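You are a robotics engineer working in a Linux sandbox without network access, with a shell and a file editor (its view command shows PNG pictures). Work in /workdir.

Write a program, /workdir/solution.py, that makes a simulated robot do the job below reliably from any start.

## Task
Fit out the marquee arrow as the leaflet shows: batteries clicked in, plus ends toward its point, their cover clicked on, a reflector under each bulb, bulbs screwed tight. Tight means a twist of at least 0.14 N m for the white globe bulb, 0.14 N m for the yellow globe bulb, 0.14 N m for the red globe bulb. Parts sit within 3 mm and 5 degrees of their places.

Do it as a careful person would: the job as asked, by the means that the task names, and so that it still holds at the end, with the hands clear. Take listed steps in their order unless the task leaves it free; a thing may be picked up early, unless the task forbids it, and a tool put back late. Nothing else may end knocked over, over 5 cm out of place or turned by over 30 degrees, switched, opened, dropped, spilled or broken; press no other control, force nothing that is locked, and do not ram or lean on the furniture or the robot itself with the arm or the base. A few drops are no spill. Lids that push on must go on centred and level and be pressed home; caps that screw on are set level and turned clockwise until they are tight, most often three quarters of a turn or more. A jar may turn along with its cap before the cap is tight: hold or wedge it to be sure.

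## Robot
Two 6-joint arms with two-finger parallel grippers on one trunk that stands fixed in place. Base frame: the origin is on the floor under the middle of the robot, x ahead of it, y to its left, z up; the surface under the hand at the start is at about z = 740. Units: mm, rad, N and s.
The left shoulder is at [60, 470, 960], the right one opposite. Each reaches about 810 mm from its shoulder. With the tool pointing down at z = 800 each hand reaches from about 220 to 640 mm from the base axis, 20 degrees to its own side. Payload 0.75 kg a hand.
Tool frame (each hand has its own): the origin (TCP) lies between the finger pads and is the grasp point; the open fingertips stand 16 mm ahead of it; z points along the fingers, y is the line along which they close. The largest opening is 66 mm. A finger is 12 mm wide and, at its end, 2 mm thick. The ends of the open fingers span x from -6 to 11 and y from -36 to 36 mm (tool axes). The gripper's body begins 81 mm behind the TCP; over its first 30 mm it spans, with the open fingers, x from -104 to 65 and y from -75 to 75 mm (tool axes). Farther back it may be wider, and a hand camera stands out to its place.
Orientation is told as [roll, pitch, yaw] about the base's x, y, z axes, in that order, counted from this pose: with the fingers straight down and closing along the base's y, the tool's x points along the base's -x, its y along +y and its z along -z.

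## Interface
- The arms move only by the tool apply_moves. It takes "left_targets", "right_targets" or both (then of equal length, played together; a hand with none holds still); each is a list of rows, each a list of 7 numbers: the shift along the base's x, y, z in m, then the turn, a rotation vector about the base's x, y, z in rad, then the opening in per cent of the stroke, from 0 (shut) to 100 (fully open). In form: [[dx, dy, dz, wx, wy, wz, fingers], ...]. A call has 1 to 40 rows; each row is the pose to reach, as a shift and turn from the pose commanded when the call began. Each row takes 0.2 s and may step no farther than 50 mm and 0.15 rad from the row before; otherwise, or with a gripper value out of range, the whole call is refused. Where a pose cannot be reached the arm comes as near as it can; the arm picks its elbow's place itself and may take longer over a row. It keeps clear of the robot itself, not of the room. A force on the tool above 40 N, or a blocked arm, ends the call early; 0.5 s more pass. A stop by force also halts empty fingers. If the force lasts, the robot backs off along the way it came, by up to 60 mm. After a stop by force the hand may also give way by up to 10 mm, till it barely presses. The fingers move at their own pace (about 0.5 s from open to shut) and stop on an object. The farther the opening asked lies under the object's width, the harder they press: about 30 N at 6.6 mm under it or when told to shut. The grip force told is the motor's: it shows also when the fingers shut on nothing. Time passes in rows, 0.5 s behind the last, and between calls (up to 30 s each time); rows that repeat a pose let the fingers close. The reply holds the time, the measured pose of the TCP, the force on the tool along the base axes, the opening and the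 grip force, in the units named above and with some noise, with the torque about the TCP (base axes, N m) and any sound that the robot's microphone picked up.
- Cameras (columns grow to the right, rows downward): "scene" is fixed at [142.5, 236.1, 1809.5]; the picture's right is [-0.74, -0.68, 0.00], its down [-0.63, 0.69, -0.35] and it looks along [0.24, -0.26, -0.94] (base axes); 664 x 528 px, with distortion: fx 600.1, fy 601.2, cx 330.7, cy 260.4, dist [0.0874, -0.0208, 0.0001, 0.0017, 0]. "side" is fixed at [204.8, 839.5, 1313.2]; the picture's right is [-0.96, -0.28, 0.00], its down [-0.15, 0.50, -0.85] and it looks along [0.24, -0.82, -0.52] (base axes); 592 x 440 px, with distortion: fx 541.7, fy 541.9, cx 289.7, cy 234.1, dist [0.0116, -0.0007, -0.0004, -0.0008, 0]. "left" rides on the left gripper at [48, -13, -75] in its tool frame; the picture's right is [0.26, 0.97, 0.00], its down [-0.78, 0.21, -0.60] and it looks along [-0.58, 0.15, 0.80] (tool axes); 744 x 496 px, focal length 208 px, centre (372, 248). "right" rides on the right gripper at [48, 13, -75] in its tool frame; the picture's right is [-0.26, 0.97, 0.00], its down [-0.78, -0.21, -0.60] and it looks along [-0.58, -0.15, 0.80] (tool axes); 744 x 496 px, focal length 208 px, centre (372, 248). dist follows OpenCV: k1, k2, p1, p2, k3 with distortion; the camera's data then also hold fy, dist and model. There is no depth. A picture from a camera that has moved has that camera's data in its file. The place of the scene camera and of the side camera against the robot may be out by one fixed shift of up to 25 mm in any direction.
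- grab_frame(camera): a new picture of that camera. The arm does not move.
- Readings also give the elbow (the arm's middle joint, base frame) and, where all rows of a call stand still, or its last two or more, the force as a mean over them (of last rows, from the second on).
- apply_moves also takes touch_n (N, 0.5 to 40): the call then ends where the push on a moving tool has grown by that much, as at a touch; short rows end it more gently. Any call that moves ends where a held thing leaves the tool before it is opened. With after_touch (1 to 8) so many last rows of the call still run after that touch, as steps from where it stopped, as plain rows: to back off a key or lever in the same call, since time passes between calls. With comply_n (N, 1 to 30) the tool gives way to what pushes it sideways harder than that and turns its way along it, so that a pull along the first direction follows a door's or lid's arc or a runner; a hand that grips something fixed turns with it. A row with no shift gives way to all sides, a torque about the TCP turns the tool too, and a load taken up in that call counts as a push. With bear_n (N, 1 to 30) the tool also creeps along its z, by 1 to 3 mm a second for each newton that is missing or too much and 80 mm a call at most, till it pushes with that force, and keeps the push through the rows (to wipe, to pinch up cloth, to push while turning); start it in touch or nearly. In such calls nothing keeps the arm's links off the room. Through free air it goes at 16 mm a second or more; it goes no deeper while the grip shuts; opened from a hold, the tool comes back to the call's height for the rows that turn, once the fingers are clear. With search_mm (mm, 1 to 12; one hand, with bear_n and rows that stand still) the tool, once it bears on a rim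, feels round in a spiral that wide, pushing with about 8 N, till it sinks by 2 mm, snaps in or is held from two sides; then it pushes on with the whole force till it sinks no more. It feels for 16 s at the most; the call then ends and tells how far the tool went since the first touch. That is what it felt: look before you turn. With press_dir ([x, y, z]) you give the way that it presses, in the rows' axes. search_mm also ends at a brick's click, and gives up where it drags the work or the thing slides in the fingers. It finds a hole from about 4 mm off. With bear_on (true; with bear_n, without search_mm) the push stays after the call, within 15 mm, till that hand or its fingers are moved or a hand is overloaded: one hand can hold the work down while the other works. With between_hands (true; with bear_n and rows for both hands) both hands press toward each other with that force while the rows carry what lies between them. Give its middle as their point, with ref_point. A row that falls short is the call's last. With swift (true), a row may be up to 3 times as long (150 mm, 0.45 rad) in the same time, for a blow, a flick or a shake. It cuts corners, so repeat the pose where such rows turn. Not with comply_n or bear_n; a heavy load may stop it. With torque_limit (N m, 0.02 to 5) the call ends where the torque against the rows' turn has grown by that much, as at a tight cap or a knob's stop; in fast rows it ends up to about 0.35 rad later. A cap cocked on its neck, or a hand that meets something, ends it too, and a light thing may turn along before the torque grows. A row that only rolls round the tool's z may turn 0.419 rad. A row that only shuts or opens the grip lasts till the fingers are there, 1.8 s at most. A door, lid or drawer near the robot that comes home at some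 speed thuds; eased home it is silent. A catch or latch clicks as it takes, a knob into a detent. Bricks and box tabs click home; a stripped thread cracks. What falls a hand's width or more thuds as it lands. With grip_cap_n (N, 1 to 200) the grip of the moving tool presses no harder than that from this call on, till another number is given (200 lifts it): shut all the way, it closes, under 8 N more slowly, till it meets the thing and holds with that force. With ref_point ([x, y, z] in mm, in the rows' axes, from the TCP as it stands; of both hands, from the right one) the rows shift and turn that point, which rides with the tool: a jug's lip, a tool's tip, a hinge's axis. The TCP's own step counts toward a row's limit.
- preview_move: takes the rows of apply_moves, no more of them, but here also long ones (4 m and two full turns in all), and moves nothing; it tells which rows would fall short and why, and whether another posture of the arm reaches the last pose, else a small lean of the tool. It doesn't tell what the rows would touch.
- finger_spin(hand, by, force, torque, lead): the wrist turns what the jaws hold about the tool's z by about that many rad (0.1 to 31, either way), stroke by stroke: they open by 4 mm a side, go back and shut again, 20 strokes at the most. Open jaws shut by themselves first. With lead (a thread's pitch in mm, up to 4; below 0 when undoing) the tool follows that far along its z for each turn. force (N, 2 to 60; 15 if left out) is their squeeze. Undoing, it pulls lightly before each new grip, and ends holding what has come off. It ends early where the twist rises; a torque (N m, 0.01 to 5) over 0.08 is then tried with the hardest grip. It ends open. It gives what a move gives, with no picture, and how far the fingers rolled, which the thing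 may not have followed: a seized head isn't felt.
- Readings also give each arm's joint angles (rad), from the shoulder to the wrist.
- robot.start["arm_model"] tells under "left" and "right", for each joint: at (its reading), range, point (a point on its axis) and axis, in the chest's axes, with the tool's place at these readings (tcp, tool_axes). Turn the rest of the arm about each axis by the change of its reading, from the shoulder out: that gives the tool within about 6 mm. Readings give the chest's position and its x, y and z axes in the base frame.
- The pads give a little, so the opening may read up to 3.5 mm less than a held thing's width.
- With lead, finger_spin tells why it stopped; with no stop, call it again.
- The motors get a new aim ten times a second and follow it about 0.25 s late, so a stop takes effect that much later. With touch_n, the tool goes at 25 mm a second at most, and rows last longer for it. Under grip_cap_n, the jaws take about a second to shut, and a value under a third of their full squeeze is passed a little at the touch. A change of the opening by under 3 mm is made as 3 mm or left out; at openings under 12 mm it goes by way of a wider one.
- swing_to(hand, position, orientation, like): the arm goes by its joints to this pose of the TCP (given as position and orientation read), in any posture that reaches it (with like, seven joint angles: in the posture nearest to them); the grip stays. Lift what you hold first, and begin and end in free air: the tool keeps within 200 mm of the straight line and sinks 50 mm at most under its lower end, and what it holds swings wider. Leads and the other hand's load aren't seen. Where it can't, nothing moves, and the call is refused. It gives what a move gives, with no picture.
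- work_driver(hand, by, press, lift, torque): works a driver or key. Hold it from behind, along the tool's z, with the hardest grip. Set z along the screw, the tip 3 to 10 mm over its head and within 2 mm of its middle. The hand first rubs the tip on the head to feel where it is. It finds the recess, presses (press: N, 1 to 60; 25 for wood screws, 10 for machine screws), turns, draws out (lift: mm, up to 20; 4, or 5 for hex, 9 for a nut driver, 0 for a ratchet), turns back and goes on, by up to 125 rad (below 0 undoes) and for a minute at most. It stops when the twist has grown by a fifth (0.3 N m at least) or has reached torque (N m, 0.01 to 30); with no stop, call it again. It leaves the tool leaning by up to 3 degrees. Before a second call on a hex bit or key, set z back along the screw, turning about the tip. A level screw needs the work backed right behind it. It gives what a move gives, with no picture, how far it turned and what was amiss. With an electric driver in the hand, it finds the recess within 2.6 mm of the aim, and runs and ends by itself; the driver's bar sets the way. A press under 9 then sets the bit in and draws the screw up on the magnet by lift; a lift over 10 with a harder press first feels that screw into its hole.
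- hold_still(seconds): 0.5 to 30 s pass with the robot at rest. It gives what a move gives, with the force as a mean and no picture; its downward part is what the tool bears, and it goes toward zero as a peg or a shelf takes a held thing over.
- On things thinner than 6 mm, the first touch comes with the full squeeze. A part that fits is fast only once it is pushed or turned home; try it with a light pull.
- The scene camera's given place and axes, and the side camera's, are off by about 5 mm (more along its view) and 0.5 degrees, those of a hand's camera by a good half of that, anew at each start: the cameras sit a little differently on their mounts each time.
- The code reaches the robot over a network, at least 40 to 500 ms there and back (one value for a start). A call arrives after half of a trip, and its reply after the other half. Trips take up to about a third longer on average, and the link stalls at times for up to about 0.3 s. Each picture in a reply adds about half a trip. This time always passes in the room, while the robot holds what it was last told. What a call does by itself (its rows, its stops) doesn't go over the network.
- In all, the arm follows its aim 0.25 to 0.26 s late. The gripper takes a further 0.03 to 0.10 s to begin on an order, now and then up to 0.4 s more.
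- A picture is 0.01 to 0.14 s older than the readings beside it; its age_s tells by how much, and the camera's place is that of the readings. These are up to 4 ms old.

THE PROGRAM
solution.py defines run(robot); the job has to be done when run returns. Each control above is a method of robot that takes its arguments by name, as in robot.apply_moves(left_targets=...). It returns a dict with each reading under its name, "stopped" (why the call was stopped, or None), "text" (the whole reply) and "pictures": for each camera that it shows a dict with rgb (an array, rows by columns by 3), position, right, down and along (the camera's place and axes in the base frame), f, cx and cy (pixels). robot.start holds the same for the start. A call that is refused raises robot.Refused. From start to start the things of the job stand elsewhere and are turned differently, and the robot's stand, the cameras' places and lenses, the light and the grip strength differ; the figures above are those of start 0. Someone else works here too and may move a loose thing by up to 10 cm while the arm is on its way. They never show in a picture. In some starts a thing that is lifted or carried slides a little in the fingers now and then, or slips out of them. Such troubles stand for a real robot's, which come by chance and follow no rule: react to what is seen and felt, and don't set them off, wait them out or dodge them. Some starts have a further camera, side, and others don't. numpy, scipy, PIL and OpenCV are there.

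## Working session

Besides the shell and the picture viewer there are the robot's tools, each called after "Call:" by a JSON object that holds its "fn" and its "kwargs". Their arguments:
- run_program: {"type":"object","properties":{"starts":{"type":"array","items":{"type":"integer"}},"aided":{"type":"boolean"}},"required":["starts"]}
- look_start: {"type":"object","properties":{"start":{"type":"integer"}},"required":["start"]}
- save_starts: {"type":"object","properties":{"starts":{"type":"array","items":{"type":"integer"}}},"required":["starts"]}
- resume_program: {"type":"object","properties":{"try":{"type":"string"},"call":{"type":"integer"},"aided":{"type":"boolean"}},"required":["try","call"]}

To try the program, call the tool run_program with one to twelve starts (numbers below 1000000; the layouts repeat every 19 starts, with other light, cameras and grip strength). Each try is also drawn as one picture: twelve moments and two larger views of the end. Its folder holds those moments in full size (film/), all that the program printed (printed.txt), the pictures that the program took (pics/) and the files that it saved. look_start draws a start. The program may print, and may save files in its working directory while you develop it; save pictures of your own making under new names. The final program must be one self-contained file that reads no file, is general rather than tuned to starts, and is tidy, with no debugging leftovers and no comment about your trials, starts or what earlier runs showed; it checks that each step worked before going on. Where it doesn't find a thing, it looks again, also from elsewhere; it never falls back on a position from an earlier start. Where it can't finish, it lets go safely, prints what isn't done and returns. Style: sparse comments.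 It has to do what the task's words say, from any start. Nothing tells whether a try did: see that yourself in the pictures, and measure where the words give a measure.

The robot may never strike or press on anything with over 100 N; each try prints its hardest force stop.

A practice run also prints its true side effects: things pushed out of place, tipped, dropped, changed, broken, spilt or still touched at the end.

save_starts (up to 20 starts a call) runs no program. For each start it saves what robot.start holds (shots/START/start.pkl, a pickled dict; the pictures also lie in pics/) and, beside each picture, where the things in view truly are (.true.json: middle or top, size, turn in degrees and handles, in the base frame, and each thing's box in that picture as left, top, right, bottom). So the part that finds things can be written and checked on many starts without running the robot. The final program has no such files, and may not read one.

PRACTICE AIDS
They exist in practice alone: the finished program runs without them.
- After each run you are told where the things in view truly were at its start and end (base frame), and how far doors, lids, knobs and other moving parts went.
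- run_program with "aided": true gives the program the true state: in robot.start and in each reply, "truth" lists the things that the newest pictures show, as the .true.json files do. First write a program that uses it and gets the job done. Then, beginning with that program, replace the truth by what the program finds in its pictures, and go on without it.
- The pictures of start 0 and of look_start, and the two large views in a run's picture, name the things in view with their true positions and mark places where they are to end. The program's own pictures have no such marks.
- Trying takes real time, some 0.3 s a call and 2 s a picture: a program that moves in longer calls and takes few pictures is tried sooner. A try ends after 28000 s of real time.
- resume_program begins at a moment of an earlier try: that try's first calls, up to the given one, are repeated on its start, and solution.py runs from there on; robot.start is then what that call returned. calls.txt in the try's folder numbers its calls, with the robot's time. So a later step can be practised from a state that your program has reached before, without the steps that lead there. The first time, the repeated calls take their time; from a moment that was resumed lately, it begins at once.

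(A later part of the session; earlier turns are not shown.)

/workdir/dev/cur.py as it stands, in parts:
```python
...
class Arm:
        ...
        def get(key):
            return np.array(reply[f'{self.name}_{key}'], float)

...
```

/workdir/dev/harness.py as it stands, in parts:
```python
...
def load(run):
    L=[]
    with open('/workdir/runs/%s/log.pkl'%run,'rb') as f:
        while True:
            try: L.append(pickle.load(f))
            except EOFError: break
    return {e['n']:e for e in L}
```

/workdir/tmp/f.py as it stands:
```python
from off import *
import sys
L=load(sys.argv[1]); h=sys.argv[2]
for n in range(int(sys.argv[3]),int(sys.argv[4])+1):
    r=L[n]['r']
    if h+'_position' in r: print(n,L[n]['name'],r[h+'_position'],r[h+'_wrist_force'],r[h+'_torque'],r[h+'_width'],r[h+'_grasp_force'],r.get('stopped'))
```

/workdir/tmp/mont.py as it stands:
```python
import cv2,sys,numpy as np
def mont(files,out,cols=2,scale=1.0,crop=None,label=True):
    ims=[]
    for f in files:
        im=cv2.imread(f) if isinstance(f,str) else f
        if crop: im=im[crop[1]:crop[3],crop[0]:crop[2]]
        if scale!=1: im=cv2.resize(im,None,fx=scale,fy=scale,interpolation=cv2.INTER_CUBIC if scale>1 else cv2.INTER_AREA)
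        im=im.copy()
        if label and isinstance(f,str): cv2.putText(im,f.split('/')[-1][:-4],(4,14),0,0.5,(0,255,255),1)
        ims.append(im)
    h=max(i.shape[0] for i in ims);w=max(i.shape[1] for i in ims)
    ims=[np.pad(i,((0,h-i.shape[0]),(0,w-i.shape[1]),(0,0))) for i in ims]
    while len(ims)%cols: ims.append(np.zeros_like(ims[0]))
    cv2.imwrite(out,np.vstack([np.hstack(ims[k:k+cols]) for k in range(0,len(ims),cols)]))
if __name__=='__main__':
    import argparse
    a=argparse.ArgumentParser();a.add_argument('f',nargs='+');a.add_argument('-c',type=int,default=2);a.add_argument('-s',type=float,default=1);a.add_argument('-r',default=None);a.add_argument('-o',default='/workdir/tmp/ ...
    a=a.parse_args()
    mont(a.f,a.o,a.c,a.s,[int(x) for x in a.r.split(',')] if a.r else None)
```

```bash
cd /workdir; cat dev/off.py; cat tmp/v.py; W=190 ./trc 029_start8 | grep -n -A40 "checkpoint ('reflector', 4)" | head -70
```

```text
import sys;sys.path.insert(0,'/workdir/dev');sys.path.insert(0,'/workdir/tmp')
from cur import *
import cur
from harness import load,unpack,Un
from mont import mont
np.set_printoptions(linewidth=220,suppress=True,precision=2)
class Fake:
    def __init__(s,L): s.start=unpack(L[min(L)]['r']);s.L=L
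    def grab_frame(s,camera): return unpack(s.L[s.n]['r'])
def hand_view(fake,arm,n):
    k=max(k for k in fake.L if k<n and arm.name+'_position' in fake.L[k]['r']);arm.read(fake.L[k]['r']);fake.n=n;arm.robot=fake
    return arm.look()
def pics(L,cam): return [n for n,e in L.items() if e['name']=='grab_frame' and e['kw']['camera']==cam]
def bgr(v): return v.rgb[...,::-1].clip(0,255).astype(np.uint8).copy()
def draw(v,model,pose,im=None,s=1,col=(0,255,0)):
    if im is None: im=cv2.resize(bgr(v),None,fx=s,fy=s,interpolation=cv2.INTER_CUBIC)
    for places,*_ in model(pose.inv(v.pose.p)):
        for uv in v.project(pose(places)): cv2.circle(im,tuple((((uv+.5)*s-.5)*8).round().astype(int)),6,col,-1,cv2.LINE_AA,3)
    return im
def ck(run,n): return Un(open(f'/workdir/runs/{run}/ck/{n}.pkl','rb')).load()
from off import *
import sys
run=sys.argv[1]; ns=[int(a) for a in sys.argv[2:]]
L=load(run)
ims=[]
for n in ns:
    r=unpack(L[n]['r']); p=list(r['pictures'].values())[0]
    im=cv2.resize(p['rgb'][...,::-1].astype(np.uint8),(660,440)).copy()
    cv2.putText(im,str(n),(5,20),0,0.7,(0,255,0),2); ims.append(im)
while len(ims)%2: ims.append(ims[0]*0)
cv2.imwrite('/workdir/tmp/v.png',np.vstack([np.hstack(ims[i:i+2]) for i in range(0,len(ims),2)]))
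296:[400] checkpoint ('reflector', 4)
297-[402] inspect reflector [343.75 121.87 751.58] [0. 0. 1.] from [0.73 3.82 11.58] 0.389 21 TRUE [348, 119, 757] y74 t24
298-[402] TROUBLE the reflector is not where it was seen
299-[402] checkpoint trouble
300-[405] scene arrow (array([396.25, -68.15, 3.11]), 0.7146596858638743) had [396.34 -68.02 3.11] TRUE [397, -67, 752] y178 t0
301-[405] trays [-0.73 0.47 3.13] [-0.28 0.07 -0.]
302-[405] listed white [536. -322. 784.] 0.989 TRUE [537, -325, 775] y97 t0
303-[405] listed white [461. -449. 784.] 0.955 TRUE [461, -449, 775] y97 t0
304-[405] listed yellow [556. -469. 784.] 0.917 TRUE [554, -472, 775] y97 t0
305-[405] listed yellow [452. -368. 784.] 0.914 TRUE [451, -369, 775] y97 t0
306-[405] listed red [633. -283. 758.] 0.78 TRUE [625, -283, 755] y-1 t69
307-[405] listed reflector [343. 118. 740.] 0.367 TRUE [348, 119, 757] y74 t24
308-[406] scene arrow (array([396.24, -68.19, 3.11]), 0.6989528795811518) had [396.25 -68.15 3.11] TRUE [397, -67, 752] y178 t0
309-[406] trays [-0.13 0.14 -0.] [-0.09 0.04 -0.]
310-[406] listed white [461. -449. 784.] 0.977 TRUE [461, -449, 775] y97 t0
311-[406] listed white [535. -324. 784.] 0.967 TRUE [537, -325, 775] y97 t0
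312-[406] listed yellow [555. -469. 784.] 0.936 TRUE [554, -472, 775] y97 t0
313-[406] listed yellow [453. -369. 784.] 0.832 TRUE [451, -369, 775] y97 t0
314-[406] listed red [633. -283. 758.] 0.802 TRUE [625, -283, 755] y-1 t69
315-[406] listed reflector [343. 118. 740.] 0.37 TRUE [348, 119, 757] y74 t24
316-[408] listed white [461. -449. 784.] 0.977 TRUE [461, -449, 775] y97 t0
317-[408] listed white [535. -324. 784.] 0.967 TRUE [537, -325, 775] y97 t0
318-[408] listed yellow [555. -469. 784.] 0.936 TRUE [554, -472, 775] y97 t0
319-[408] listed yellow [453. -369. 784.] 0.832 TRUE [451, -369, 775] y97 t0
320-[408] listed red [633. -283. 758.] 0.802 TRUE [625, -283, 755] y-1 t69
321-[408] listed reflector [343. 118. 740.] 0.37 TRUE [348, 119, 757] y74 t24
322-[410] listed white [461. -449. 784.] 0.977 TRUE [461, -449, 775] y97 t0
323-[410] listed white [535. -324. 784.] 0.967 TRUE [537, -325, 775] y97 t0
324-[410] listed yellow [555. -469. 784.] 0.936 TRUE [554, -472, 775] y97 t0
325-[410] listed yellow [453. -369. 784.] 0.832 TRUE [451, -369, 775] y97 t0
326-[410] listed red [633. -283. 758.] 0.802 TRUE [625, -283, 755] y-1 t69
327-[410] listed reflector [343. 118. 740.] 0.37 TRUE [348, 119, 757] y74 t24
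328-[412] listed white [461. -449. 784.] 0.977 TRUE [461, -449, 775] y97 t0
329-[412] listed white [535. -324. 784.] 0.967 TRUE [537, -325, 775] y97 t0
330-[412] listed yellow [555. -469. 784.] 0.936 TRUE [554, -472, 775] y97 t0
331-[412] listed yellow [453. -369. 784.] 0.832 TRUE [451, -369, 775] y97 t0
332-[412] listed red [633. -283. 758.] 0.802 TRUE [625, -283, 755] y-1 t69
333-[412] listed reflector [343. 118. 740.] 0.37 TRUE [348, 119, 757] y74 t24
334-[415] listed white [461. -449. 784.] 0.977 TRUE [461, -449, 775] y97 t0
335-[415] listed white [535. -324. 784.] 0.967 TRUE [537, -325, 775] y97 t0
336-[415] listed yellow [555. -469. 784.] 0.936 TRUE [554, -472, 775] y97 t0
```

```bash
cd /workdir; W=190 ./trc 029_start8 | grep -v listed | awk '/^\[3[4-9][0-9]\]|^\[40[0-2]\]/' | cut -c1-180 | head -70
```

```text
[340] near [0.61 0.12 -0.78] 0.833 45
[343] settled [-0.24 0.78 -0.83]
[344] gripped 47.1 10 [0.69 -0.24 -0.11]
[346] held [9.14 0.12 21.51] [-0.42 -0.01 -0.91] moved [-0.88 0.41 -0.51 -2.96 -7.18 1.34] 0.767 33
[348] held [9.48 0.03 20.94] [-0.43 -0.01 -0.9] moved [0.34 -0.09 -0.57 -1.46 13.3 0.64] 0.488 21
[348] arrow [0.17 -0.05 0.19 1.68 -1.25 3.07] 0.762 99
[350] held [9.44 0. 21.16] [-0.43 -0.01 -0.9] moved [-0.04 -0.02 0.22 -1.3 0.41 0.62] 0.605 26
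[350] arrow [0.12 -0.17 0.13 1.18 -1.19 0.04] 0.72 90
[354] peck 0 [1.06 0.79 11.5] [1.7 -2.5 1.7]
[355] set [-0.3 -2.03 3.01] [-6.3 11.6 3.9]
[359] arrow [-0.55 0.38 0.29 1.08 -1.87 0.05] 0.762 122
[359] seated reflector 2 [-0.06 -0.78 0.02 4.5 11.4 -0.01] 0.431 31 TRUE [339, -111, 753] y-137 t0
[359] checkpoint ('reflector', 3)
[361] inspect reflector [343.21 186.21 746.92] [0.01 -0.02 1.] from [-1.11 2.3 2.92] 0.741 40 TRUE [346, 187, 754] y78 t6
[361] grasp [345.3 184.05 770.86] slant 0.0242 axis in hand [0. 0. -1.] True
[364] near [0.16 -0.31 -0.52] 0.704 38
[366] settled [-0.69 -0.47 -0.37]
[367] gripped 47.4 10 [1.31 -0.37 -0.38]
[369] held [1.94 0.29 23.32] [-0.07 -0.03 -1.] moved [-1.9 0.84 -0.3 -21.69 54.97 1.02] 0.889 40
[370] stopped: stopped in row 5 (left hand): the held thing left the tool; the commanded pose is now the measured one
[370] TROUBLE stopped in row 5 (left hand): the held thing left the tool; the commanded pose is now the measured one
[370] checkpoint trouble
[371] put down [345.16 176.42 768.25] 2e-06 [0.03 -0.07 1.] 1 -3
[378] scene arrow (array([396.29, -68.18, 3.11]), 0.6881443298969072) had [396.06 -67.99 3.11] TRUE [397, -67, 752] y178 t0
[378] trays [0.72 1.56 -3.13] [0.02 0.01 -0.]
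[380] inspect reflector [561.43 199.37 744.37] [0.01 -0.01 1.] from [-0.68 1.46 0.37] 0.963 52 TRUE [564, 199, 752] y-61 t0
[380] grasp [562.55 198.34 768.64] slant 0.14 axis in hand [-0.15 -0. -0.99] True
[383] near [-0.06 -0.16 -0.21] 0.963 52
[384] settled [-0.73 -0.09 -1.73]
[385] gripped 46.8 9.7 [-0.63 -0.92 -1.61]
[387] held [3.59 0.04 22.09] [-0.14 -0. -0.99] moved [-1.22 -1.23 -0.12 5.42 -6.39 -0.81] 0.909 40
[389] held [3.66 -0.04 21.93] [-0.14 0. -0.99] moved [0.07 -0.07 -0.15 2.8 -0.9 -0.25] 0.773 34
[389] arrow [0.32 0.15 -0.12 0.8 -0.94 2.13] 0.791 151
[391] held [3.78 0.01 21.95] [-0.15 0. -0.99] moved [0.13 0.05 0.02 -1.56 5.07 0.25] 0.864 38
[391] arrow [-0.13 -0.25 0.02 1.17 -0.98 -0.5] 0.817 152
[395] peck 0 [1.59 0.15 12.88] [0.6 -1.8 2.5]
[396] set [-1.15 0.36 0.77] [0.8 -2.7 1.8]
[400] arrow [-0.14 0.26 0.04 1.67 -1.01 0.39] 0.823 177
[400] seated reflector 3 [-0.4 0.53 -0.36 1.75 4.82 0.02] 0.847 61 TRUE [342, -20, 753] y-63 t0
[400] checkpoint ('reflector', 4)
[402] inspect reflector [343.75 121.87 751.58] [0. 0. 1.] from [0.73 3.82 11.58] 0.389 21 TRUE [348, 119, 757] y74 t24
[402] TROUBLE the reflector is not where it was seen
[402] checkpoint trouble
```

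```bash
cd /workdir; ./py tmp/f.py 029_start8 left 368 375; grep -h "left the tool" runs/02[5-9]*/trace.txt | grep stopped: | wc -l; cat > tmp/slips.py <<'E'
from off import *
import glob,os
for d in sorted(glob.glob('/workdir/runs/02[4-9]*')):
    run=os.path.basename(d)
    try: L=load(run)
    except Exception as e: continue
    ks=sorted(L)
    for i,n in enumerate(ks):
        r=L[n]['r']
        if isinstance(r,dict) and r.get('stopped') and 'left the tool' in r['stopped']:
            h='left' if 'left hand' in r['stopped'] else 'right'
            prev=[L[k]['r'][h+'_width'] for k in ks[:i] if h+'_width' in L[k]['r']][-1]
            nxt=[L[k]['r'][h+'_width'] for k in ks[i+1:] if h+'_width' in L[k]['r']][:2]
            print(run,n,h,'before',prev,'at',r[h+'_width'],'next',nxt,np.round(r[h+'_position']),r['stopped'][:18])
E
./py tmp/slips.py
```

```text
368 apply_moves [348.4, 177.1, 799.3] [-1.1, -0.1, -3.1] [-0.01, -0.06, -0.03] 47.4 10.3 None
370 apply_moves [342.8, 27.9, 800.2] [-1.0, 0.5, -0.3] [0.02, -0.08, 0.05] 23.4 0.2 stopped in row 5 (left hand): the held thing left the tool; the commanded pose is now the measured one
371 apply_moves [343.9, 28.4, 828.1] [-0.3, -0.9, -3.4] [-0.02, 0.01, -0.05] 0.9 0.0 None
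372 apply_moves [345.4, 174.8, 787.7] [0.6, -2.4, 2.3] [0.05, 0.03, 0.05] 0.9 0.1 None
373 apply_moves [344.4, 175.2, 766.6] [0.3, 0.8, 2.7] [0.05, 0.04, -0.1] 0.9 0.0 None
374 apply_moves [342.8, 175.8, 766.6] [-1.3, 0.3, -1.0] [-0.01, -0.06, 0.0] 0.9 0.1 None
375 apply_moves [343.7, 174.5, 766.6] [2.3, -2.4, -1.7] [0.08, 0.05, 0.01] 15.0 0.2 None
7
026_start29 374 left before 47.3 at 19.5 next [0.0, 0.0] [608. 323. 807.] stopped in row 1 (
029_start11 799 right before 38.4 at 0.0 next [0.0, 16.0] [466. -94. 802.] stopped in row 11 
029_start25 297 left before 2.7 at 0.0 next [0.0, 0.0] [408.  25. 787.] stopped in row 13 
029_start25 394 right before 37.1 at 0.0 next [0.0, 16.0] [ 470. -132.  796.] stopped in row 15 
029_start29 797 right before 2.9 at 0.0 next [0.0, 0.0] [464. -49. 785.] stopped in row 8 (
029_start5 686 right before 38.6 at 0.0 next [0.0, 15.9] [316. -37. 804.] stopped in row 13 
029_start8 370 left before 47.4 at 23.4 next [0.9, 0.9] [343.  28. 800.] stopped in row 5 (
```

```bash
cd /workdir; for s in 11 5; do echo "=== $s"; ./tt 029_start$s 9 0 | cut -c1-170; done; W=170 ./trc 029_start25 | awk '/^\[(39[4-9]|4[0-3][0-9])\]/' | grep -v listed | head -20
```

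```text
=== 11
[774] arrow [-1.1 0.19 0.07 1.88 0.47 -23.65] 0.711 128
[774] regrip [-0.02 -0.11 0.44] 0.943 33 TRUE [453, -73, 781] y1 t0
[779] stopped: stopped in row 4 (right hand): the torque grew by the amount asked
[779] turn 5.74 0.343 [-0.91 -0.41 -1.42] [-5.7 -4.5 -3.1] [-0.01 -0.17 -0.26] 36.8
[790] tighten [-0.39 -0.12 0.05 0.18 0.21 0.17 0.16 0.15 0.22 0.17 0.17 0.22] 0.125 -2.42
[794] arrow [-0.18 -0.76 -0.01 0.15 -0.2 -8.71] 0.687 123
[794] regrip [-0.1 -0.12 0.22] 0.939 31 TRUE [452, -74, 781] y-21 t0
[799] stopped: stopped in row 11 (right hand): the held thing left the tool
[799] turn 5.74 1.39 [10.59 -15.82 -0.18] [1.8 0.7 -0.5] [-0.1 -0.02 0.01] 0
[801] TROUBLE stopped in row 11 (right hand): the held thing left the tool
=== 5
[652] turn 5.74 5.74 [-0.87 -2.09 -3.34] [-0.3 -1. -1.3] [0.2 -0.15 0.] 36.8
[658] arrow [0.14 -2.18 0.19 2.6 1.98 -3.5] 0.818 130
[658] regrip [0.05 0.13 3.25] 0.909 30 TRUE [299, -25, 784] y174 t0
[665] turn 5.74 5.73 [-0.11 0.09 -3.13] [0.3 0.2 4.2] [0. 0.03 0.34] 38.6
[675] tighten [0.24 0.17 0.2 0.16 0.15 0.22 0.16 0.24 0.19 0.27 0.22] 0.1 3.01
[681] arrow [-0.16 0.07 0.22 2.63 1.75 1.39] 0.843 140
[681] regrip [0.09 0.15 0.57] 0.914 32 TRUE [299, -25, 781] y-153 t0
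[686] stopped: stopped in row 13 (right hand): the held thing left the tool
[686] turn 5.74 1.56 [17.29 -11.4 -1.68] [-0.8 -0.9 0.5] [0.02 0.03 0.05] 0
[688] TROUBLE stopped in row 13 (right hand): the held thing left the tool
[394] stopped: stopped in row 15 (right hand): the held thing left the tool; the commanded pose is now the measured one
[394] turn 5.74 4.88 [8.29 -11.34 -1.2] [1.6 -0.4 -0.7] [0. 0.08 0.] 0
[396] TROUBLE stopped in row 15 (right hand): the held thing left the tool; the commanded pose is now the measured one
[396] checkpoint trouble
[399] scene arrow (array([370.75, -27.69, -0.7]), 0.5459459459459459) had [375.15 -42.04 -0.73] TRUE [375, -29, 752] y-40 t0
[399] trays [-0.56 1.7 -0.01] [2.08 -0.61 -0.01]
[404] arrow [0.25 -1.14 -0.09 0.59 -0.76 -2.34] 0.791 193
[404] regrip [0.07 0.03 0.13] 0.833 30 TRUE [460, -101, 781] y171 t0
[409] stopped: stopped in row 4 (right hand): the torque grew by the amount asked; the commanded pose is now the measured one
[409] turn 5.74 0.391 [0.24 -0.3 -1.68] [-2.4 -1.9 -1.7] [-0.1 -0.1 -0.33] 36.4
[415] tighten [-0.43 -0.12 0.15 0.25 0.26 0.25 0.37] 0.1 -2.37
[419] arrow [-0.38 0.07 -0.23 0.55 0.15 -0.13] 0.764 172
[419] seated red 4 [-0.04 0.23 -0.32 0.13 0.04 -0.08] 0.833 30 TRUE [460, -102, 781] y171 t0
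[419] checkpoint ('yellow', 3)
[421] globe [452.56 -268.12 783.84] from [2.85 1.87 -0.16] 1 36 TRUE [454, -269, 775] y87 t0
[421] grasp [452.56 -268.12 788.84] slant 2e-06 axis in hand [0. 0. -1.] True
[424] near [-0.1 0.03 0.57] 0.806 29
[425] settled [-0.61 -0.46 -0.6]
[426] gripped 37.1 12.8 [-0.89 -0.23 -1.57]
[428] held [-0.37 0.1 3.77] [0. -0. -1.] moved [0.53 0.34 0.35 0. 0.01 0.] 0.913 21
```

```bash
cd /workdir; cat > tmp/gf.py <<'E'
from off import *
import glob,os
for d in sorted(glob.glob('/workdir/runs/0*')):
    run=os.path.basename(d)
    try: L=load(run)
    except Exception as e: continue
    m=0;mt=0
    for n in L:
        r=L[n]['r']
        if isinstance(r,dict) and 'right_width' in r and 34<r['right_width']<42:
            m=max(m,r['right_grasp_force']); mt=max(mt,r['right_torque'][2])
    if m: print(run,m,mt)
E
./py tmp/gf.py | tr '\n' ';'; echo; grep -h "tighten" runs/029*/trace.txt runs/026*/trace.txt | sed 's/  */ /g' | cut -c1-120 | head -70
```

```text
010_start4 15.8 0.07;011_start4 15.7 0.14;012_start4 15.7 0.16;013_start4 15.9 0.19;014_start4 15.7 0.14;015_start4 15.9 0.44;022_start4 16.0 0.13;023_start4 15.9 0.12;024_start4 16.1 0.43;025_start19 16.6 0.51;025_start26 16.9 0.56;025_start28 16.8 0.52;025_start29 16.5 0.49;025_start33 16.7 0.53;026_start21 17.1 0.5;026_start25 17.7 0.5;026_start29 16.6 0.51;026_start3 15.4 0.53;026_start33 16.6 0.5;026_start34 17.0 0.47;027_start25 16.3 0.15;028_start25 13.5 0.17;029_start11 14.5 0.54;029_start12 16.6 0.47;029_start16 16.0 0.52;029_start18 15.8 0.49;029_start25 17.0 0.51;029_start29 17.2 0.54;029_start33 16.5 0.54;029_start5 16.5 0.44;
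[489] tighten [0.44] 0.1 2.82
[551] tighten [-0.44 -0.13 0.12 0.2 0.22 0.3 ] 0.1 -1.55
[622] tighten [-0.4 -0.13 0. 0.16 0.19 0.22 0.26 0.27 0.27 0.25 0.28 0.31] 0.1 -1.15
[679] tighten [-0.39 -0.21 -0.01 0.3 ] 0.1 -1.53
[790] tighten [-0.39 -0.12 0.05 0.18 0.21 0.17 0.16 0.15 0.22 0.17 0.17 0.22] 0.125 -2.42
[819] tighten [-0.41 -0.13 0.22 0.23 0.21 0.23 0.21 0.3 ] 0.1 -2.71
[427] tighten [-0.42 -0.18 -0.03 0.17 0.23 0.31] 0.11 -1.12
[492] tighten [-0.46 -0.3 0.07 0.19 0.21 0.29] 0.1 -1.21
[553] tighten [-0.44 -0.2 0. 0.15 0.24 0.32] 0.1 -1.08
[620] tighten [-0.45 -0.17 0.03 0.22 0.26 0.28 0.37] 0.1 -1.19
[707] tighten [0.21 0.2 0.33] 0.1 2.94
[486] tighten [0.34] 0.1 2.91
[552] tighten [-0.41 -0.14 0.01 0.24 0.24 0.37] 0.1 -1.09
[630] tighten [-0.41 -0.16 0.2 0.19 0.2 0.24 0.42] 0.1 -0.916
[715] tighten [-0.43 -0.09 0.06 0.19 0.19 0.17 0.2 0.24 0.2 0.19 0.23 0.28] 0.1 -0.861
[781] tighten [-0.44 -0.34 -0.02 0.23 0.21 0.42] 0.1 -1.14
[412] tighten [-0.36 -0.1 0.04 0.2 0.17 0.15 0.21 0.2 0.19 0.2 0.2 0.16] 0.1 -1.26
[431] tighten [-0.41 -0.06 0.11 0.23 0.2 0.22 0.23 0.17 0.18 0.28 0.39] 0.1 -2.62
[500] tighten [-0.44 -0.16 0.04 0.21 0.17 0.21 0.22 0.21 0.28 0.18 0.17 0.34] 0.1 -1.14
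[562] tighten [-0.39 -0.09 0.03 0.2 0.21 0.19 0.32] 0.09 -1.11
[621] tighten [-0.39 -0.09 -0.04 0.18 0.33] 0.1 -1.29
[695] tighten [0.24 0.25 0.26 0.23 0.21 0.22 0.3 ] 0.08 2.88
[415] tighten [-0.43 -0.12 0.15 0.25 0.26 0.25 0.37] 0.1 -2.37
[479] tighten [-0.4 -0.11 0.02 0.26 0.21 0.23 0.3 ] 0.1 -1.06
[547] tighten [-0.43 -0.31 0.03 0.19 0.22 0.27 0.23 0.26 0.32] 0.1 -1.17
[611] tighten [-0.39 -0.16 0.09 0.23 0.2 0.21 0.39] 0.1 -1.16
[753] tighten [0.17 0.17 0.19 0.19 0.2 0.18 0.16 0.2 0.22 0.21 0.19 0.27] 0.13 2.94
[772] tighten [-0.45 -0.17 -0.03 0.22 0.17 0.17 0.22 0.2 0.24 0.38] 0.13 -2.66
[517] tighten [-0.47 -0.26 0.02 0.21 0.21 0.28 0.17 0.41] 0.13 -1.41
[590] tighten [-0.45 -0.15 -0.02 0.07 0.15 0.19 0.2 0.17 0.12 0.17 0.2 0.19] 0.12 -0.989
[608] tighten [-0.44 -0.19 0.19 0.21 0.22 0.21 0.23 0.25 0.25 0.42] 0.12 -2.68
[697] tighten [-0.45 -0.38 -0.03 0.19 0.2 0.2 0.25 0.27 0.19 0.22 0.29] 0.13 -1.1
[766] tighten [-0.46 -0.28 -0.19 0.2 0.26 0.24 0.28 0.25 0.33] 0.1 -1.11
[915] tighten [-0.46 -0.14 0.01 0.2 0.22 0.37] 0.13 1.66
[537] tighten [-0.42 -0.12 0.05 0.26 0.41] 0.09 2.78
[608] tighten [-0.49 -0.3 0.03 0.19 0.23 0.24 0.22 0.24 0.26 0.27 0.44] 0.1 -1.25
[668] tighten [-0.45 -0.1 0.02 0.19 0.29] 0.1 -1.41
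[735] tighten [-0.43 -0.31 0.02 0.18 0.2 0.22 0.22 0.18 0.22 0.2 0.24 0.24] 0.1 -1.36
[755] tighten [-0.4 -0.1 0.02 0.19 0.19 0.25 0.22 0.28 0.19 0.25 0.27 0.28] 0.1 -2.73
[819] tighten [-0.44 -0.18 0.03 0.24 0.21 0.25 0.31] 0.1 -1.17
[480] tighten [-0.39 -0.13 0.06 0.18 0.17 0.34] 0.1 -1.27
[540] tighten [-0.39 -0.09 0.18 0.2 0.22 0.32] 0.1 -1.12
[601] tighten [-0.38 -0.15 0.1 0.21 0.13 0.27 0.23 0.23 0.29] 0.1 -1.24
[675] tighten [0.24 0.17 0.2 0.16 0.15 0.22 0.16 0.24 0.19 0.27 0.22] 0.1 3.01
[709] tighten [-0.44 -0.33 0.04 0.21 0.26 0.22 0.26 0.26 0.29] 0.1 -2.55
[780] tighten [-0.4 -0.16 -0.02 0.21 0.25 0.25 0.22 0.24 0.24 0.24 0.29] 0.09 -1.33
[414] tighten [-0.41 -0.16 0.09 0.27 0.24 0.4 ] 0.1 -1.49
[483] tighten [-0.44 -0.17 0.07 0.19 0.28 0.24 0.19 0.23 0.17 0.23 0.25 0.32] 0.1 -1.28
[551] tighten [-0.46 -0.16 0.02 0.19 0.26 0.27 0.28 0.31] 0.1 -1.28
[620] tighten [-0.44 -0.16 -0.01 0.23 0.24 0.2 0.31] 0.11 -1.11
[697] tighten [-0.43 -0.29 0. 0.25 0.29] 0.08 -1.11
[555] tighten [-0.43 -0.29 -0.14 0.02 0.23 0.24 0.27 0.28 0.26 0.26 0.27 0.4 ] 0.105 -1.04
[464] tighten [-0.47 -0.2 -0.02 0.2 0.25 0.19 0.25 0.24 0.28 0.31] 0.1 -0.975
[540] tighten [-0.39 -0.25 0.06 0.24 0.24 0.22 0.22 0.23 0.23 0.28 0.28 0.31] 0.1 -0.749
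[622] tighten [-0.5 -0.32 0.03 0.16 0.22 0.21 0.31] 0.14 -0.978
[696] tighten [-0.49 -0.3 -0.02 0.2 0.21 0.2 0.23 0.26 0.22 0.22 0.39] 0.12 -0.793
[718] tighten [-0.42 -0.12 0.04 0.26 0.26 0.3 ] 0.1 -2.71
[850] tighten [-0.43 -0.34 -0.06 0.2 0.18 0.21 0.17 0.22 0.21 0.17 0.24 0.18] 0.115 -2.07
[870] tighten [-0.46 -0.15 -0.04 0.14 0.24 0.16 0.26 0.26 0.23 0.26 0.23 0.29] 0.115 -2.66
[390] tighten [-0.48 -0.26 0.06 0.15 0.26 0.19 0.24 0.27 0.23 0.43] 0.1 -1.21
[451] tighten [-0.43 -0.12 0.01 0.21 0.3 ] 0.1 -0.993
[522] tighten [-0.43 -0.35 0. 0.19 0.21 0.22 0.25 0.23 0.21 0.26 0.28 0.2 ] 0.1 -1.25
[588] tighten [-0.4 -0.17 0.01 0.37] 0.1 -1.12
[672] tighten [0.27 0.27 0.26 0.24 0.24] 0.1 2.99
[802] tighten [0.22 0.32] 0.09 2.85
[873] tighten [-0.42 -0.36 0. 0.21 0.22 0.27 0.3 ] 0.1 -1.11
[935] tighten [-0.4 -0.17 0.01 0.23 0.27 0.27 0.32] 0.1 -1.37
[1003] tighten [-0.4 -0.17 0.21 0.26 0.23 0.17 0.22 0.25 0.27 0.29] 0.1 -1.37
[1066] tighten [-0.39 -0.21 0. 0.2 0.23 0.4 ] 0.1 -0.947
[476] tighten [0.23 0.25 0.32] 0.1 2.92
```

```bash
cd /workdir; cat > tmp/tq.py <<'E'
from off import *
import sys
run=sys.argv[1];L=load(run)
a,b=int(sys.argv[2]),int(sys.argv[3])
for n in range(a,b+1):
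    r=L[n]['r']
    if 'right_width' in r:
        print(n,np.round(r['right_joint angles'][6],3),np.round(r['right_orientation'],3),r['right_position'],r['right_torque'],r['right_wrist_force'],r['right_width'],r['right_grasp_force'],len(L[n]['kw'].get('right_targets',[])),np.round(L[n]['kw']['right_targets'][-1][3:6],3),(r['stopped'] or '')[:30])
E
./py tmp/tq.py 029_start16 699 716; echo; ./py tmp/tq.py 029_start11 776 799
```

```text
699 -2.417 [-0.08 -0.02 -2.97] [396.6, -5.3, 804.4] [0.08, 0.02, -0.05] [0.7, 0.9, -0.8] 54.5 0.1 7 [ 0.04 -0.27  2.67] 
700 -2.8 [-0.08  0.01 -2.59] [397.0, -5.2, 803.1] [-0.01, 0.09, -0.01] [6.0, 8.3, -0.6] 54.5 0.1 1 [ 0.01 -0.04  0.38] 
702 -2.808 [-0.08  0.01 -2.58] [395.0, -6.3, 801.4] [-0.09, 0.02, -0.03] [7.9, 12.4, -2.9] 54.5 0.1 2 [ 0.01  0.   -0.01] 
703 -2.808 [-0.09  0.01 -2.58] [396.2, -7.0, 801.4] [-0.09, 0.01, -0.04] [5.9, 9.9, -0.4] 37.7 14.8 2 [0. 0. 0.] 
704 -0.956 [ 0.03 -0.09  1.85] [388.5, -5.1, 800.2] [0.1, -0.14, -0.33] [-3.4, -3.4, 0.9] 37.4 14.7 21 [-0.06  0.31 -2.78] stopped in row 16 (right hand)
705 -0.96 [ 0.03 -0.09  1.85] [388.6, -4.9, 800.2] [-0.16, 0.08, 0.01] [4.3, 6.1, 1.9] 37.4 14.7 2 [-0.    0.   -0.01] 
706 -0.958 [ 0.03 -0.09  1.85] [388.6, -4.9, 800.1] [-0.14, 0.05, 0.16] [6.3, 8.6, 3.2] 37.4 14.2 2 [-0.    0.   -0.01] 
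707 -0.953 [ 0.03 -0.09  1.85] [388.4, -5.2, 800.2] [0.2, -0.24, 0.29] [-3.2, -7.0, 0.3] 37.4 14.1 2 [-0.    0.   -0.01] 
708 -0.944 [ 0.03 -0.09  1.84] [388.6, -5.0, 800.1] [-0.11, -0.11, 0.29] [5.7, 7.1, 1.5] 37.4 15.2 2 [-0.    0.   -0.01] 
709 -0.929 [ 0.04 -0.09  1.82] [388.6, -5.0, 800.1] [0.03, 0.08, 0.27] [1.7, 2.0, 0.2] 37.4 14.3 2 [-0.    0.   -0.01] 
710 -0.915 [ 0.04 -0.09  1.81] [388.6, -5.0, 800.0] [-0.07, 0.06, 0.3] [3.3, 3.7, 1.3] 37.4 14.9 2 [-0.    0.   -0.01] 
711 -0.902 [ 0.04 -0.09  1.79] [388.6, -5.0, 800.0] [-0.03, 0.05, 0.34] [4.4, 3.0, 1.7] 37.4 14.4 2 [-0.    0.   -0.01] 
712 -0.895 [ 0.04 -0.09  1.79] [388.6, -5.0, 800.0] [-0.02, 0.06, 0.3] [2.3, 3.0, 1.1] 37.4 14.1 2 [-0.    0.   -0.01] 
713 -0.881 [ 0.04 -0.09  1.77] [388.6, -5.0, 800.0] [-0.03, 0.08, 0.29] [2.9, 4.2, 0.6] 37.4 14.1 2 [-0.    0.   -0.01] 
714 -0.871 [ 0.04 -0.09  1.76] [388.6, -4.9, 799.9] [-0.12, 0.06, 0.33] [5.7, 8.2, 2.9] 37.4 14.0 2 [-0.    0.   -0.01] 
715 -0.86 [ 0.04 -0.09  1.75] [388.6, -4.9, 799.8] [-0.1, 0.07, 0.38] [6.0, 8.6, 2.1] 37.4 14.4 2 [-0.    0.   -0.01] 
716 -0.867 [ 0.04 -0.09  1.76] [388.5, -5.0, 799.8] [0.0, -0.11, -0.31] [-1.6, -2.8, 1.4] 37.4 14.1 2 [ 0.   -0.01  0.04] 

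776 -2.864 [-0.02 -0.02 -2.65] [452.1, -75.5, 796.5] [-0.07, -0.01, 0.03] [-8.1, -8.0, 0.8] 52.5 0.1 2 [-0.01  0.02 -0.01] 
777 -2.866 [-0.03 -0.02 -2.65] [452.6, -74.7, 797.4] [0.02, -0.11, -0.05] [-9.5, -8.5, 2.1] 52.5 0.0 2 [ 0.   -0.    0.01] 
778 -2.871 [-0.03 -0.02 -2.65] [453.8, -75.6, 797.1] [-0.04, -0.13, -0.03] [-5.6, -4.6, 1.8] 37.8 13.4 2 [0. 0. 0.] 
779 -2.527 [-0.02 -0.03 -2.99] [452.8, -76.1, 795.7] [-0.01, -0.17, -0.26] [-5.7, -4.5, -3.1] 36.8 13.6 21 [-0.02  0.09 -2.8 ] stopped in row 4 (right hand):
780 -2.527 [-0.02 -0.03 -2.99] [452.7, -76.1, 795.7] [0.03, 0.14, 0.01] [-0.6, 0.2, -2.0] 36.8 14.0 2 [-0.    0.   -0.01] 
781 -2.525 [-0.02 -0.03 -3.  ] [452.8, -76.0, 795.6] [0.09, -0.05, 0.17] [-1.2, -2.0, -2.2] 36.8 13.3 2 [-0.    0.   -0.01] 
782 -2.519 [-0.02 -0.03 -3.  ] [452.8, -76.0, 795.6] [0.1, -0.04, 0.31] [-2.3, -1.9, -0.8] 36.8 14.5 2 [-0.    0.   -0.01] 
783 -2.505 [-0.02 -0.03 -3.01] [452.8, -76.0, 795.6] [0.1, -0.08, 0.33] [-0.7, -2.8, -1.2] 36.8 13.8 2 [-0.    0.   -0.01] 
784 -2.494 [-0.02 -0.03 -3.03] [452.8, -76.0, 795.6] [0.07, -0.12, 0.3] [-1.4, -2.2, -1.7] 36.8 13.5 2 [-0.    0.   -0.01] 
785 -2.482 [-0.02 -0.03 -3.04] [452.8, -76.0, 795.6] [0.1, -0.08, 0.29] [-2.2, -2.9, -1.9] 36.8 13.8 2 [-0.    0.   -0.01] 
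786 -2.471 [-0.02 -0.03 -3.05] [452.8, -76.0, 795.6] [0.08, -0.07, 0.27] [-1.9, -1.9, -1.3] 36.8 14.0 2 [-0.    0.   -0.01] 
787 -2.461 [-0.02 -0.03 -3.06] [452.8, -76.0, 795.5] [0.1, -0.07, 0.34] [-2.5, -2.2, -1.1] 36.8 13.5 2 [-0.    0.   -0.01] 
788 -2.449 [-0.02 -0.03 -3.07] [452.8, -76.1, 795.5] [0.07, -0.08, 0.3] [-1.2, -3.6, -2.0] 36.8 13.1 2 [-0.    0.   -0.01] 
789 -2.438 [-0.02 -0.03 -3.08] [452.8, -76.1, 795.5] [0.05, -0.08, 0.3] [-3.2, -2.4, -0.7] 36.8 13.5 2 [-0.    0.   -0.01] 
790 -2.424 [-0.02 -0.03 -3.1 ] [452.8, -76.1, 795.5] [0.06, -0.1, 0.34] [-2.0, -2.9, -1.2] 36.8 13.7 2 [-0.    0.   -0.01] 
791 -2.426 [-0.02 -0.03 -3.09] [452.8, -76.1, 795.5] [0.03, -0.17, -0.19] [-4.4, -4.6, -2.3] 36.8 13.7 2 [-0.   -0.    0.03] 
792 -2.428 [-0.01 -0.03 -3.09] [453.2, -77.1, 795.8] [0.05, 0.04, -0.02] [-1.1, -0.6, -1.0] 52.8 0.1 2 [0. 0. 0.] 
793 -2.843 [-0.02 -0.02 -2.67] [453.2, -77.5, 795.9] [-0.01, 0.04, -0.08] [-0.8, -2.1, -0.2] 52.8 0.0 2 [ 0.   -0.02  0.42] 
795 -2.841 [-0.02 -0.02 -2.67] [451.7, -75.4, 794.8] [-0.01, 0.13, 0.08] [9.9, 9.3, -2.9] 52.8 0.0 2 [ 0.01 -0.01 -0.01] 
796 -2.845 [-0.02 -0.02 -2.67] [452.2, -76.9, 796.0] [-0.02, 0.05, -0.12] [8.9, 9.7, -3.2] 52.8 0.2 2 [-0.  0.  0.] 
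797 -2.845 [-0.03 -0.01 -2.67] [454.6, -75.1, 800.8] [0.08, -0.03, 0.02] [-0.4, -1.1, -3.6] 52.8 0.3 2 [ 0.02 -0.02 -0.01] 
798 -2.845 [-0.03 -0.01 -2.67] [455.7, -74.6, 802.3] [-0.04, 0.1, 0.14] [2.3, 3.4, 0.1] 38.4 13.0 2 [0. 0. 0.] 
799 -1.456 [ 0.01 -0.01  2.19] [466.0, -94.5, 802.1] [-0.1, -0.02, 0.01] [1.8, 0.7, -0.5] 0.0 18.3 20 [ 0.03  0.15 -2.79] stopped in row 11 (right hand)
```

```bash
cd /workdir; W=190 ./trc 029_start8 | grep -v listed | grep -B3 -A3 "not seen in the hand" | cut -c1-180; ./py tmp/v.py 029_start8 348 359 361 402
```

```text
[302] gripped 47.1 9.2 [1.28 -0.6 -0.16]
[304] held [9.43 -0.08 23.35] [-0.44 0.01 -0.9] moved [-0.7 1.11 1.45 1.56 4.18 -0.74] 0.477 21
[306] held [8.98 -0.06 23.12] [-0.44 -0. -0.9] moved [-0.45 0.02 -0.23 -12.69 1.77 6.27] 0.341 15
[306] TROUBLE the reflector is not seen in the hand
[306] checkpoint trouble
[309] scene arrow (array([396.27, -68.18, 3.11]), 0.748730964467005) had [396.31 -68.16 3.11] TRUE [397, -67, 752] y178 t0
[309] trays [-0.29 0.14 -0.] [-0.12 0.5 -0.01]
[311] held [14.12 0. 14.96] [-0.55 -0.01 -0.83] moved [4.69 0.08 -8.39 -18.93 128.34 10.92] 0.341 14
[311] TROUBLE the reflector is not seen in the hand
[311] checkpoint trouble
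[312] put down [342.08 181.67 768.98] 0.45 [0.01 -0. 1.] 1 -3
[319] scene arrow (array([396.3 , -68.19, 3.11]), 0.7309644670050761) had [396.27 -68.18 3.11] TRUE [397, -67, 752] y178 t0
```

```bash
cd /workdir; cat > tmp/t1.py <<'E'
from off import *
import sys
sys.path.insert(0,'/workdir/tmp')
from t_ver import job_at
E
cat tmp/t_ver.py | head -30; cat tmp/t_held2.py | head -40; ls runs/029_start8/ck
```

```text
from t_list import *
import glob
def job_at(run,n):
    k=min([int(f.split('/')[-1][:-4]) for f in glob.glob(f'runs/{run}/ck/*.pkl')],key=lambda k:abs(k-n) if k>=n else 1e3+n-k)
    return ck(run,k)
def cases():
    for i in range(19):
        B,v,_=tbench(i);J=Job(FR(i));J.bench=B
        yield 's%d'%i,J,v,truth(i)
    for s in (19,21,25,26,28,29,33,34):
        run='025_start%d'%s;L=load(run);ns=pics(L,'scene')
        for n in ns[1:14:4]:
            J=job_at(run,n);v=View(unpack(L[n]['r'])['pictures']['scene']);v.pose=J.scene_pose
            T=L[n]['r']['truth'];T=T['things'] if isinstance(T,dict) else T
            a=[t for t in T if 'red marquee' in t['name']][0];J.bench.arrow=flat(*a['centre'][:2],np.radians(a['yaw']),ARROW_FOOT)
            yield '%d:%d'%(s,n),J,v,T
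if __name__=='__main__':
    out=[]
    for tag,J,v,T in cases():
        S=J.survey(v,J.bench.arrow);J.refuted=[]
        for name in NM:
            for p in J.sighted(S,name):
                d=lambda t:norm((np.array(t['centre'])-p.pose.p)[:2])
                t=min([t for t in T if any(n in t['name'] for n in NM.values())],key=d)
                what=[k for k in NM if NM[k] in t['name']][0] if d(t)<22 else 'none'
                inarrow=depth_inside(J.bench.arrow(lifted(OUTLINE,0)),p.pose.p)>0
                out.append((tag,name,what,inarrow,p,v))
    import pickle
    keep={}
    rows=[]
from t_ver import *
import re,sys
for run in sys.argv[1:]:
    L=load(run);F=Fake(L);tr=open(f'runs/{run}/trace.txt').read().split('\n');kind=None;out=[]
    J=job_at(run,99999);h=J.hands[1];prev=None
    for l in tr:
        m=re.match(r'\[(\d+)\] globe ',l)
        if m: kind='white'
        if 'inspect ' in l: kind=None
        m=re.match(r'\[(\d+)\] held \[([^\]]*)\] \[([^\]]*)\]',l)
        if m and kind in BULBS:
            n=int(m.group(1))
            if L[n]['kw']['camera']!='right': continue
            v=hand_view(F,h,n);T=L[n]['r']['truth'];T=T['things'] if isinstance(T,dict) else T
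            T=[t for t in T if 'globe' in t['name']]
            t=min(T,key=lambda t:norm(np.array(t['centre'])-h.tool.p))
            c=np.array(m.group(2).split(),float);old=unit(np.array(m.group(3).split(),float))
            views=[v.within(h.tool)]
            s0=axis_scores(views,c,old[None])[0];S=axis_scores(views,c)+4*(AXES@old-1);k=np.argmax(S)
            tilt=lambda a:math.degrees(angle(h.tool.R@a,UP))
            out.append('%d:%.0f/%.0f(%.0f)/%.0f(%.0f)'%(n,t['tilt'],tilt(old),s0,tilt(AXES[k]),S[k]))
    print(run,' '.join(out))
136.pkl
198.pkl
201.pkl
231.pkl
254.pkl
280.pkl
306.pkl
311.pkl
32.pkl
324.pkl
332.pkl
359.pkl
370.pkl
400.pkl
402.pkl
422.pkl
442.pkl
461.pkl
481.pkl
500.pkl
520.pkl
541.pkl
561.pkl
84.pkl
```

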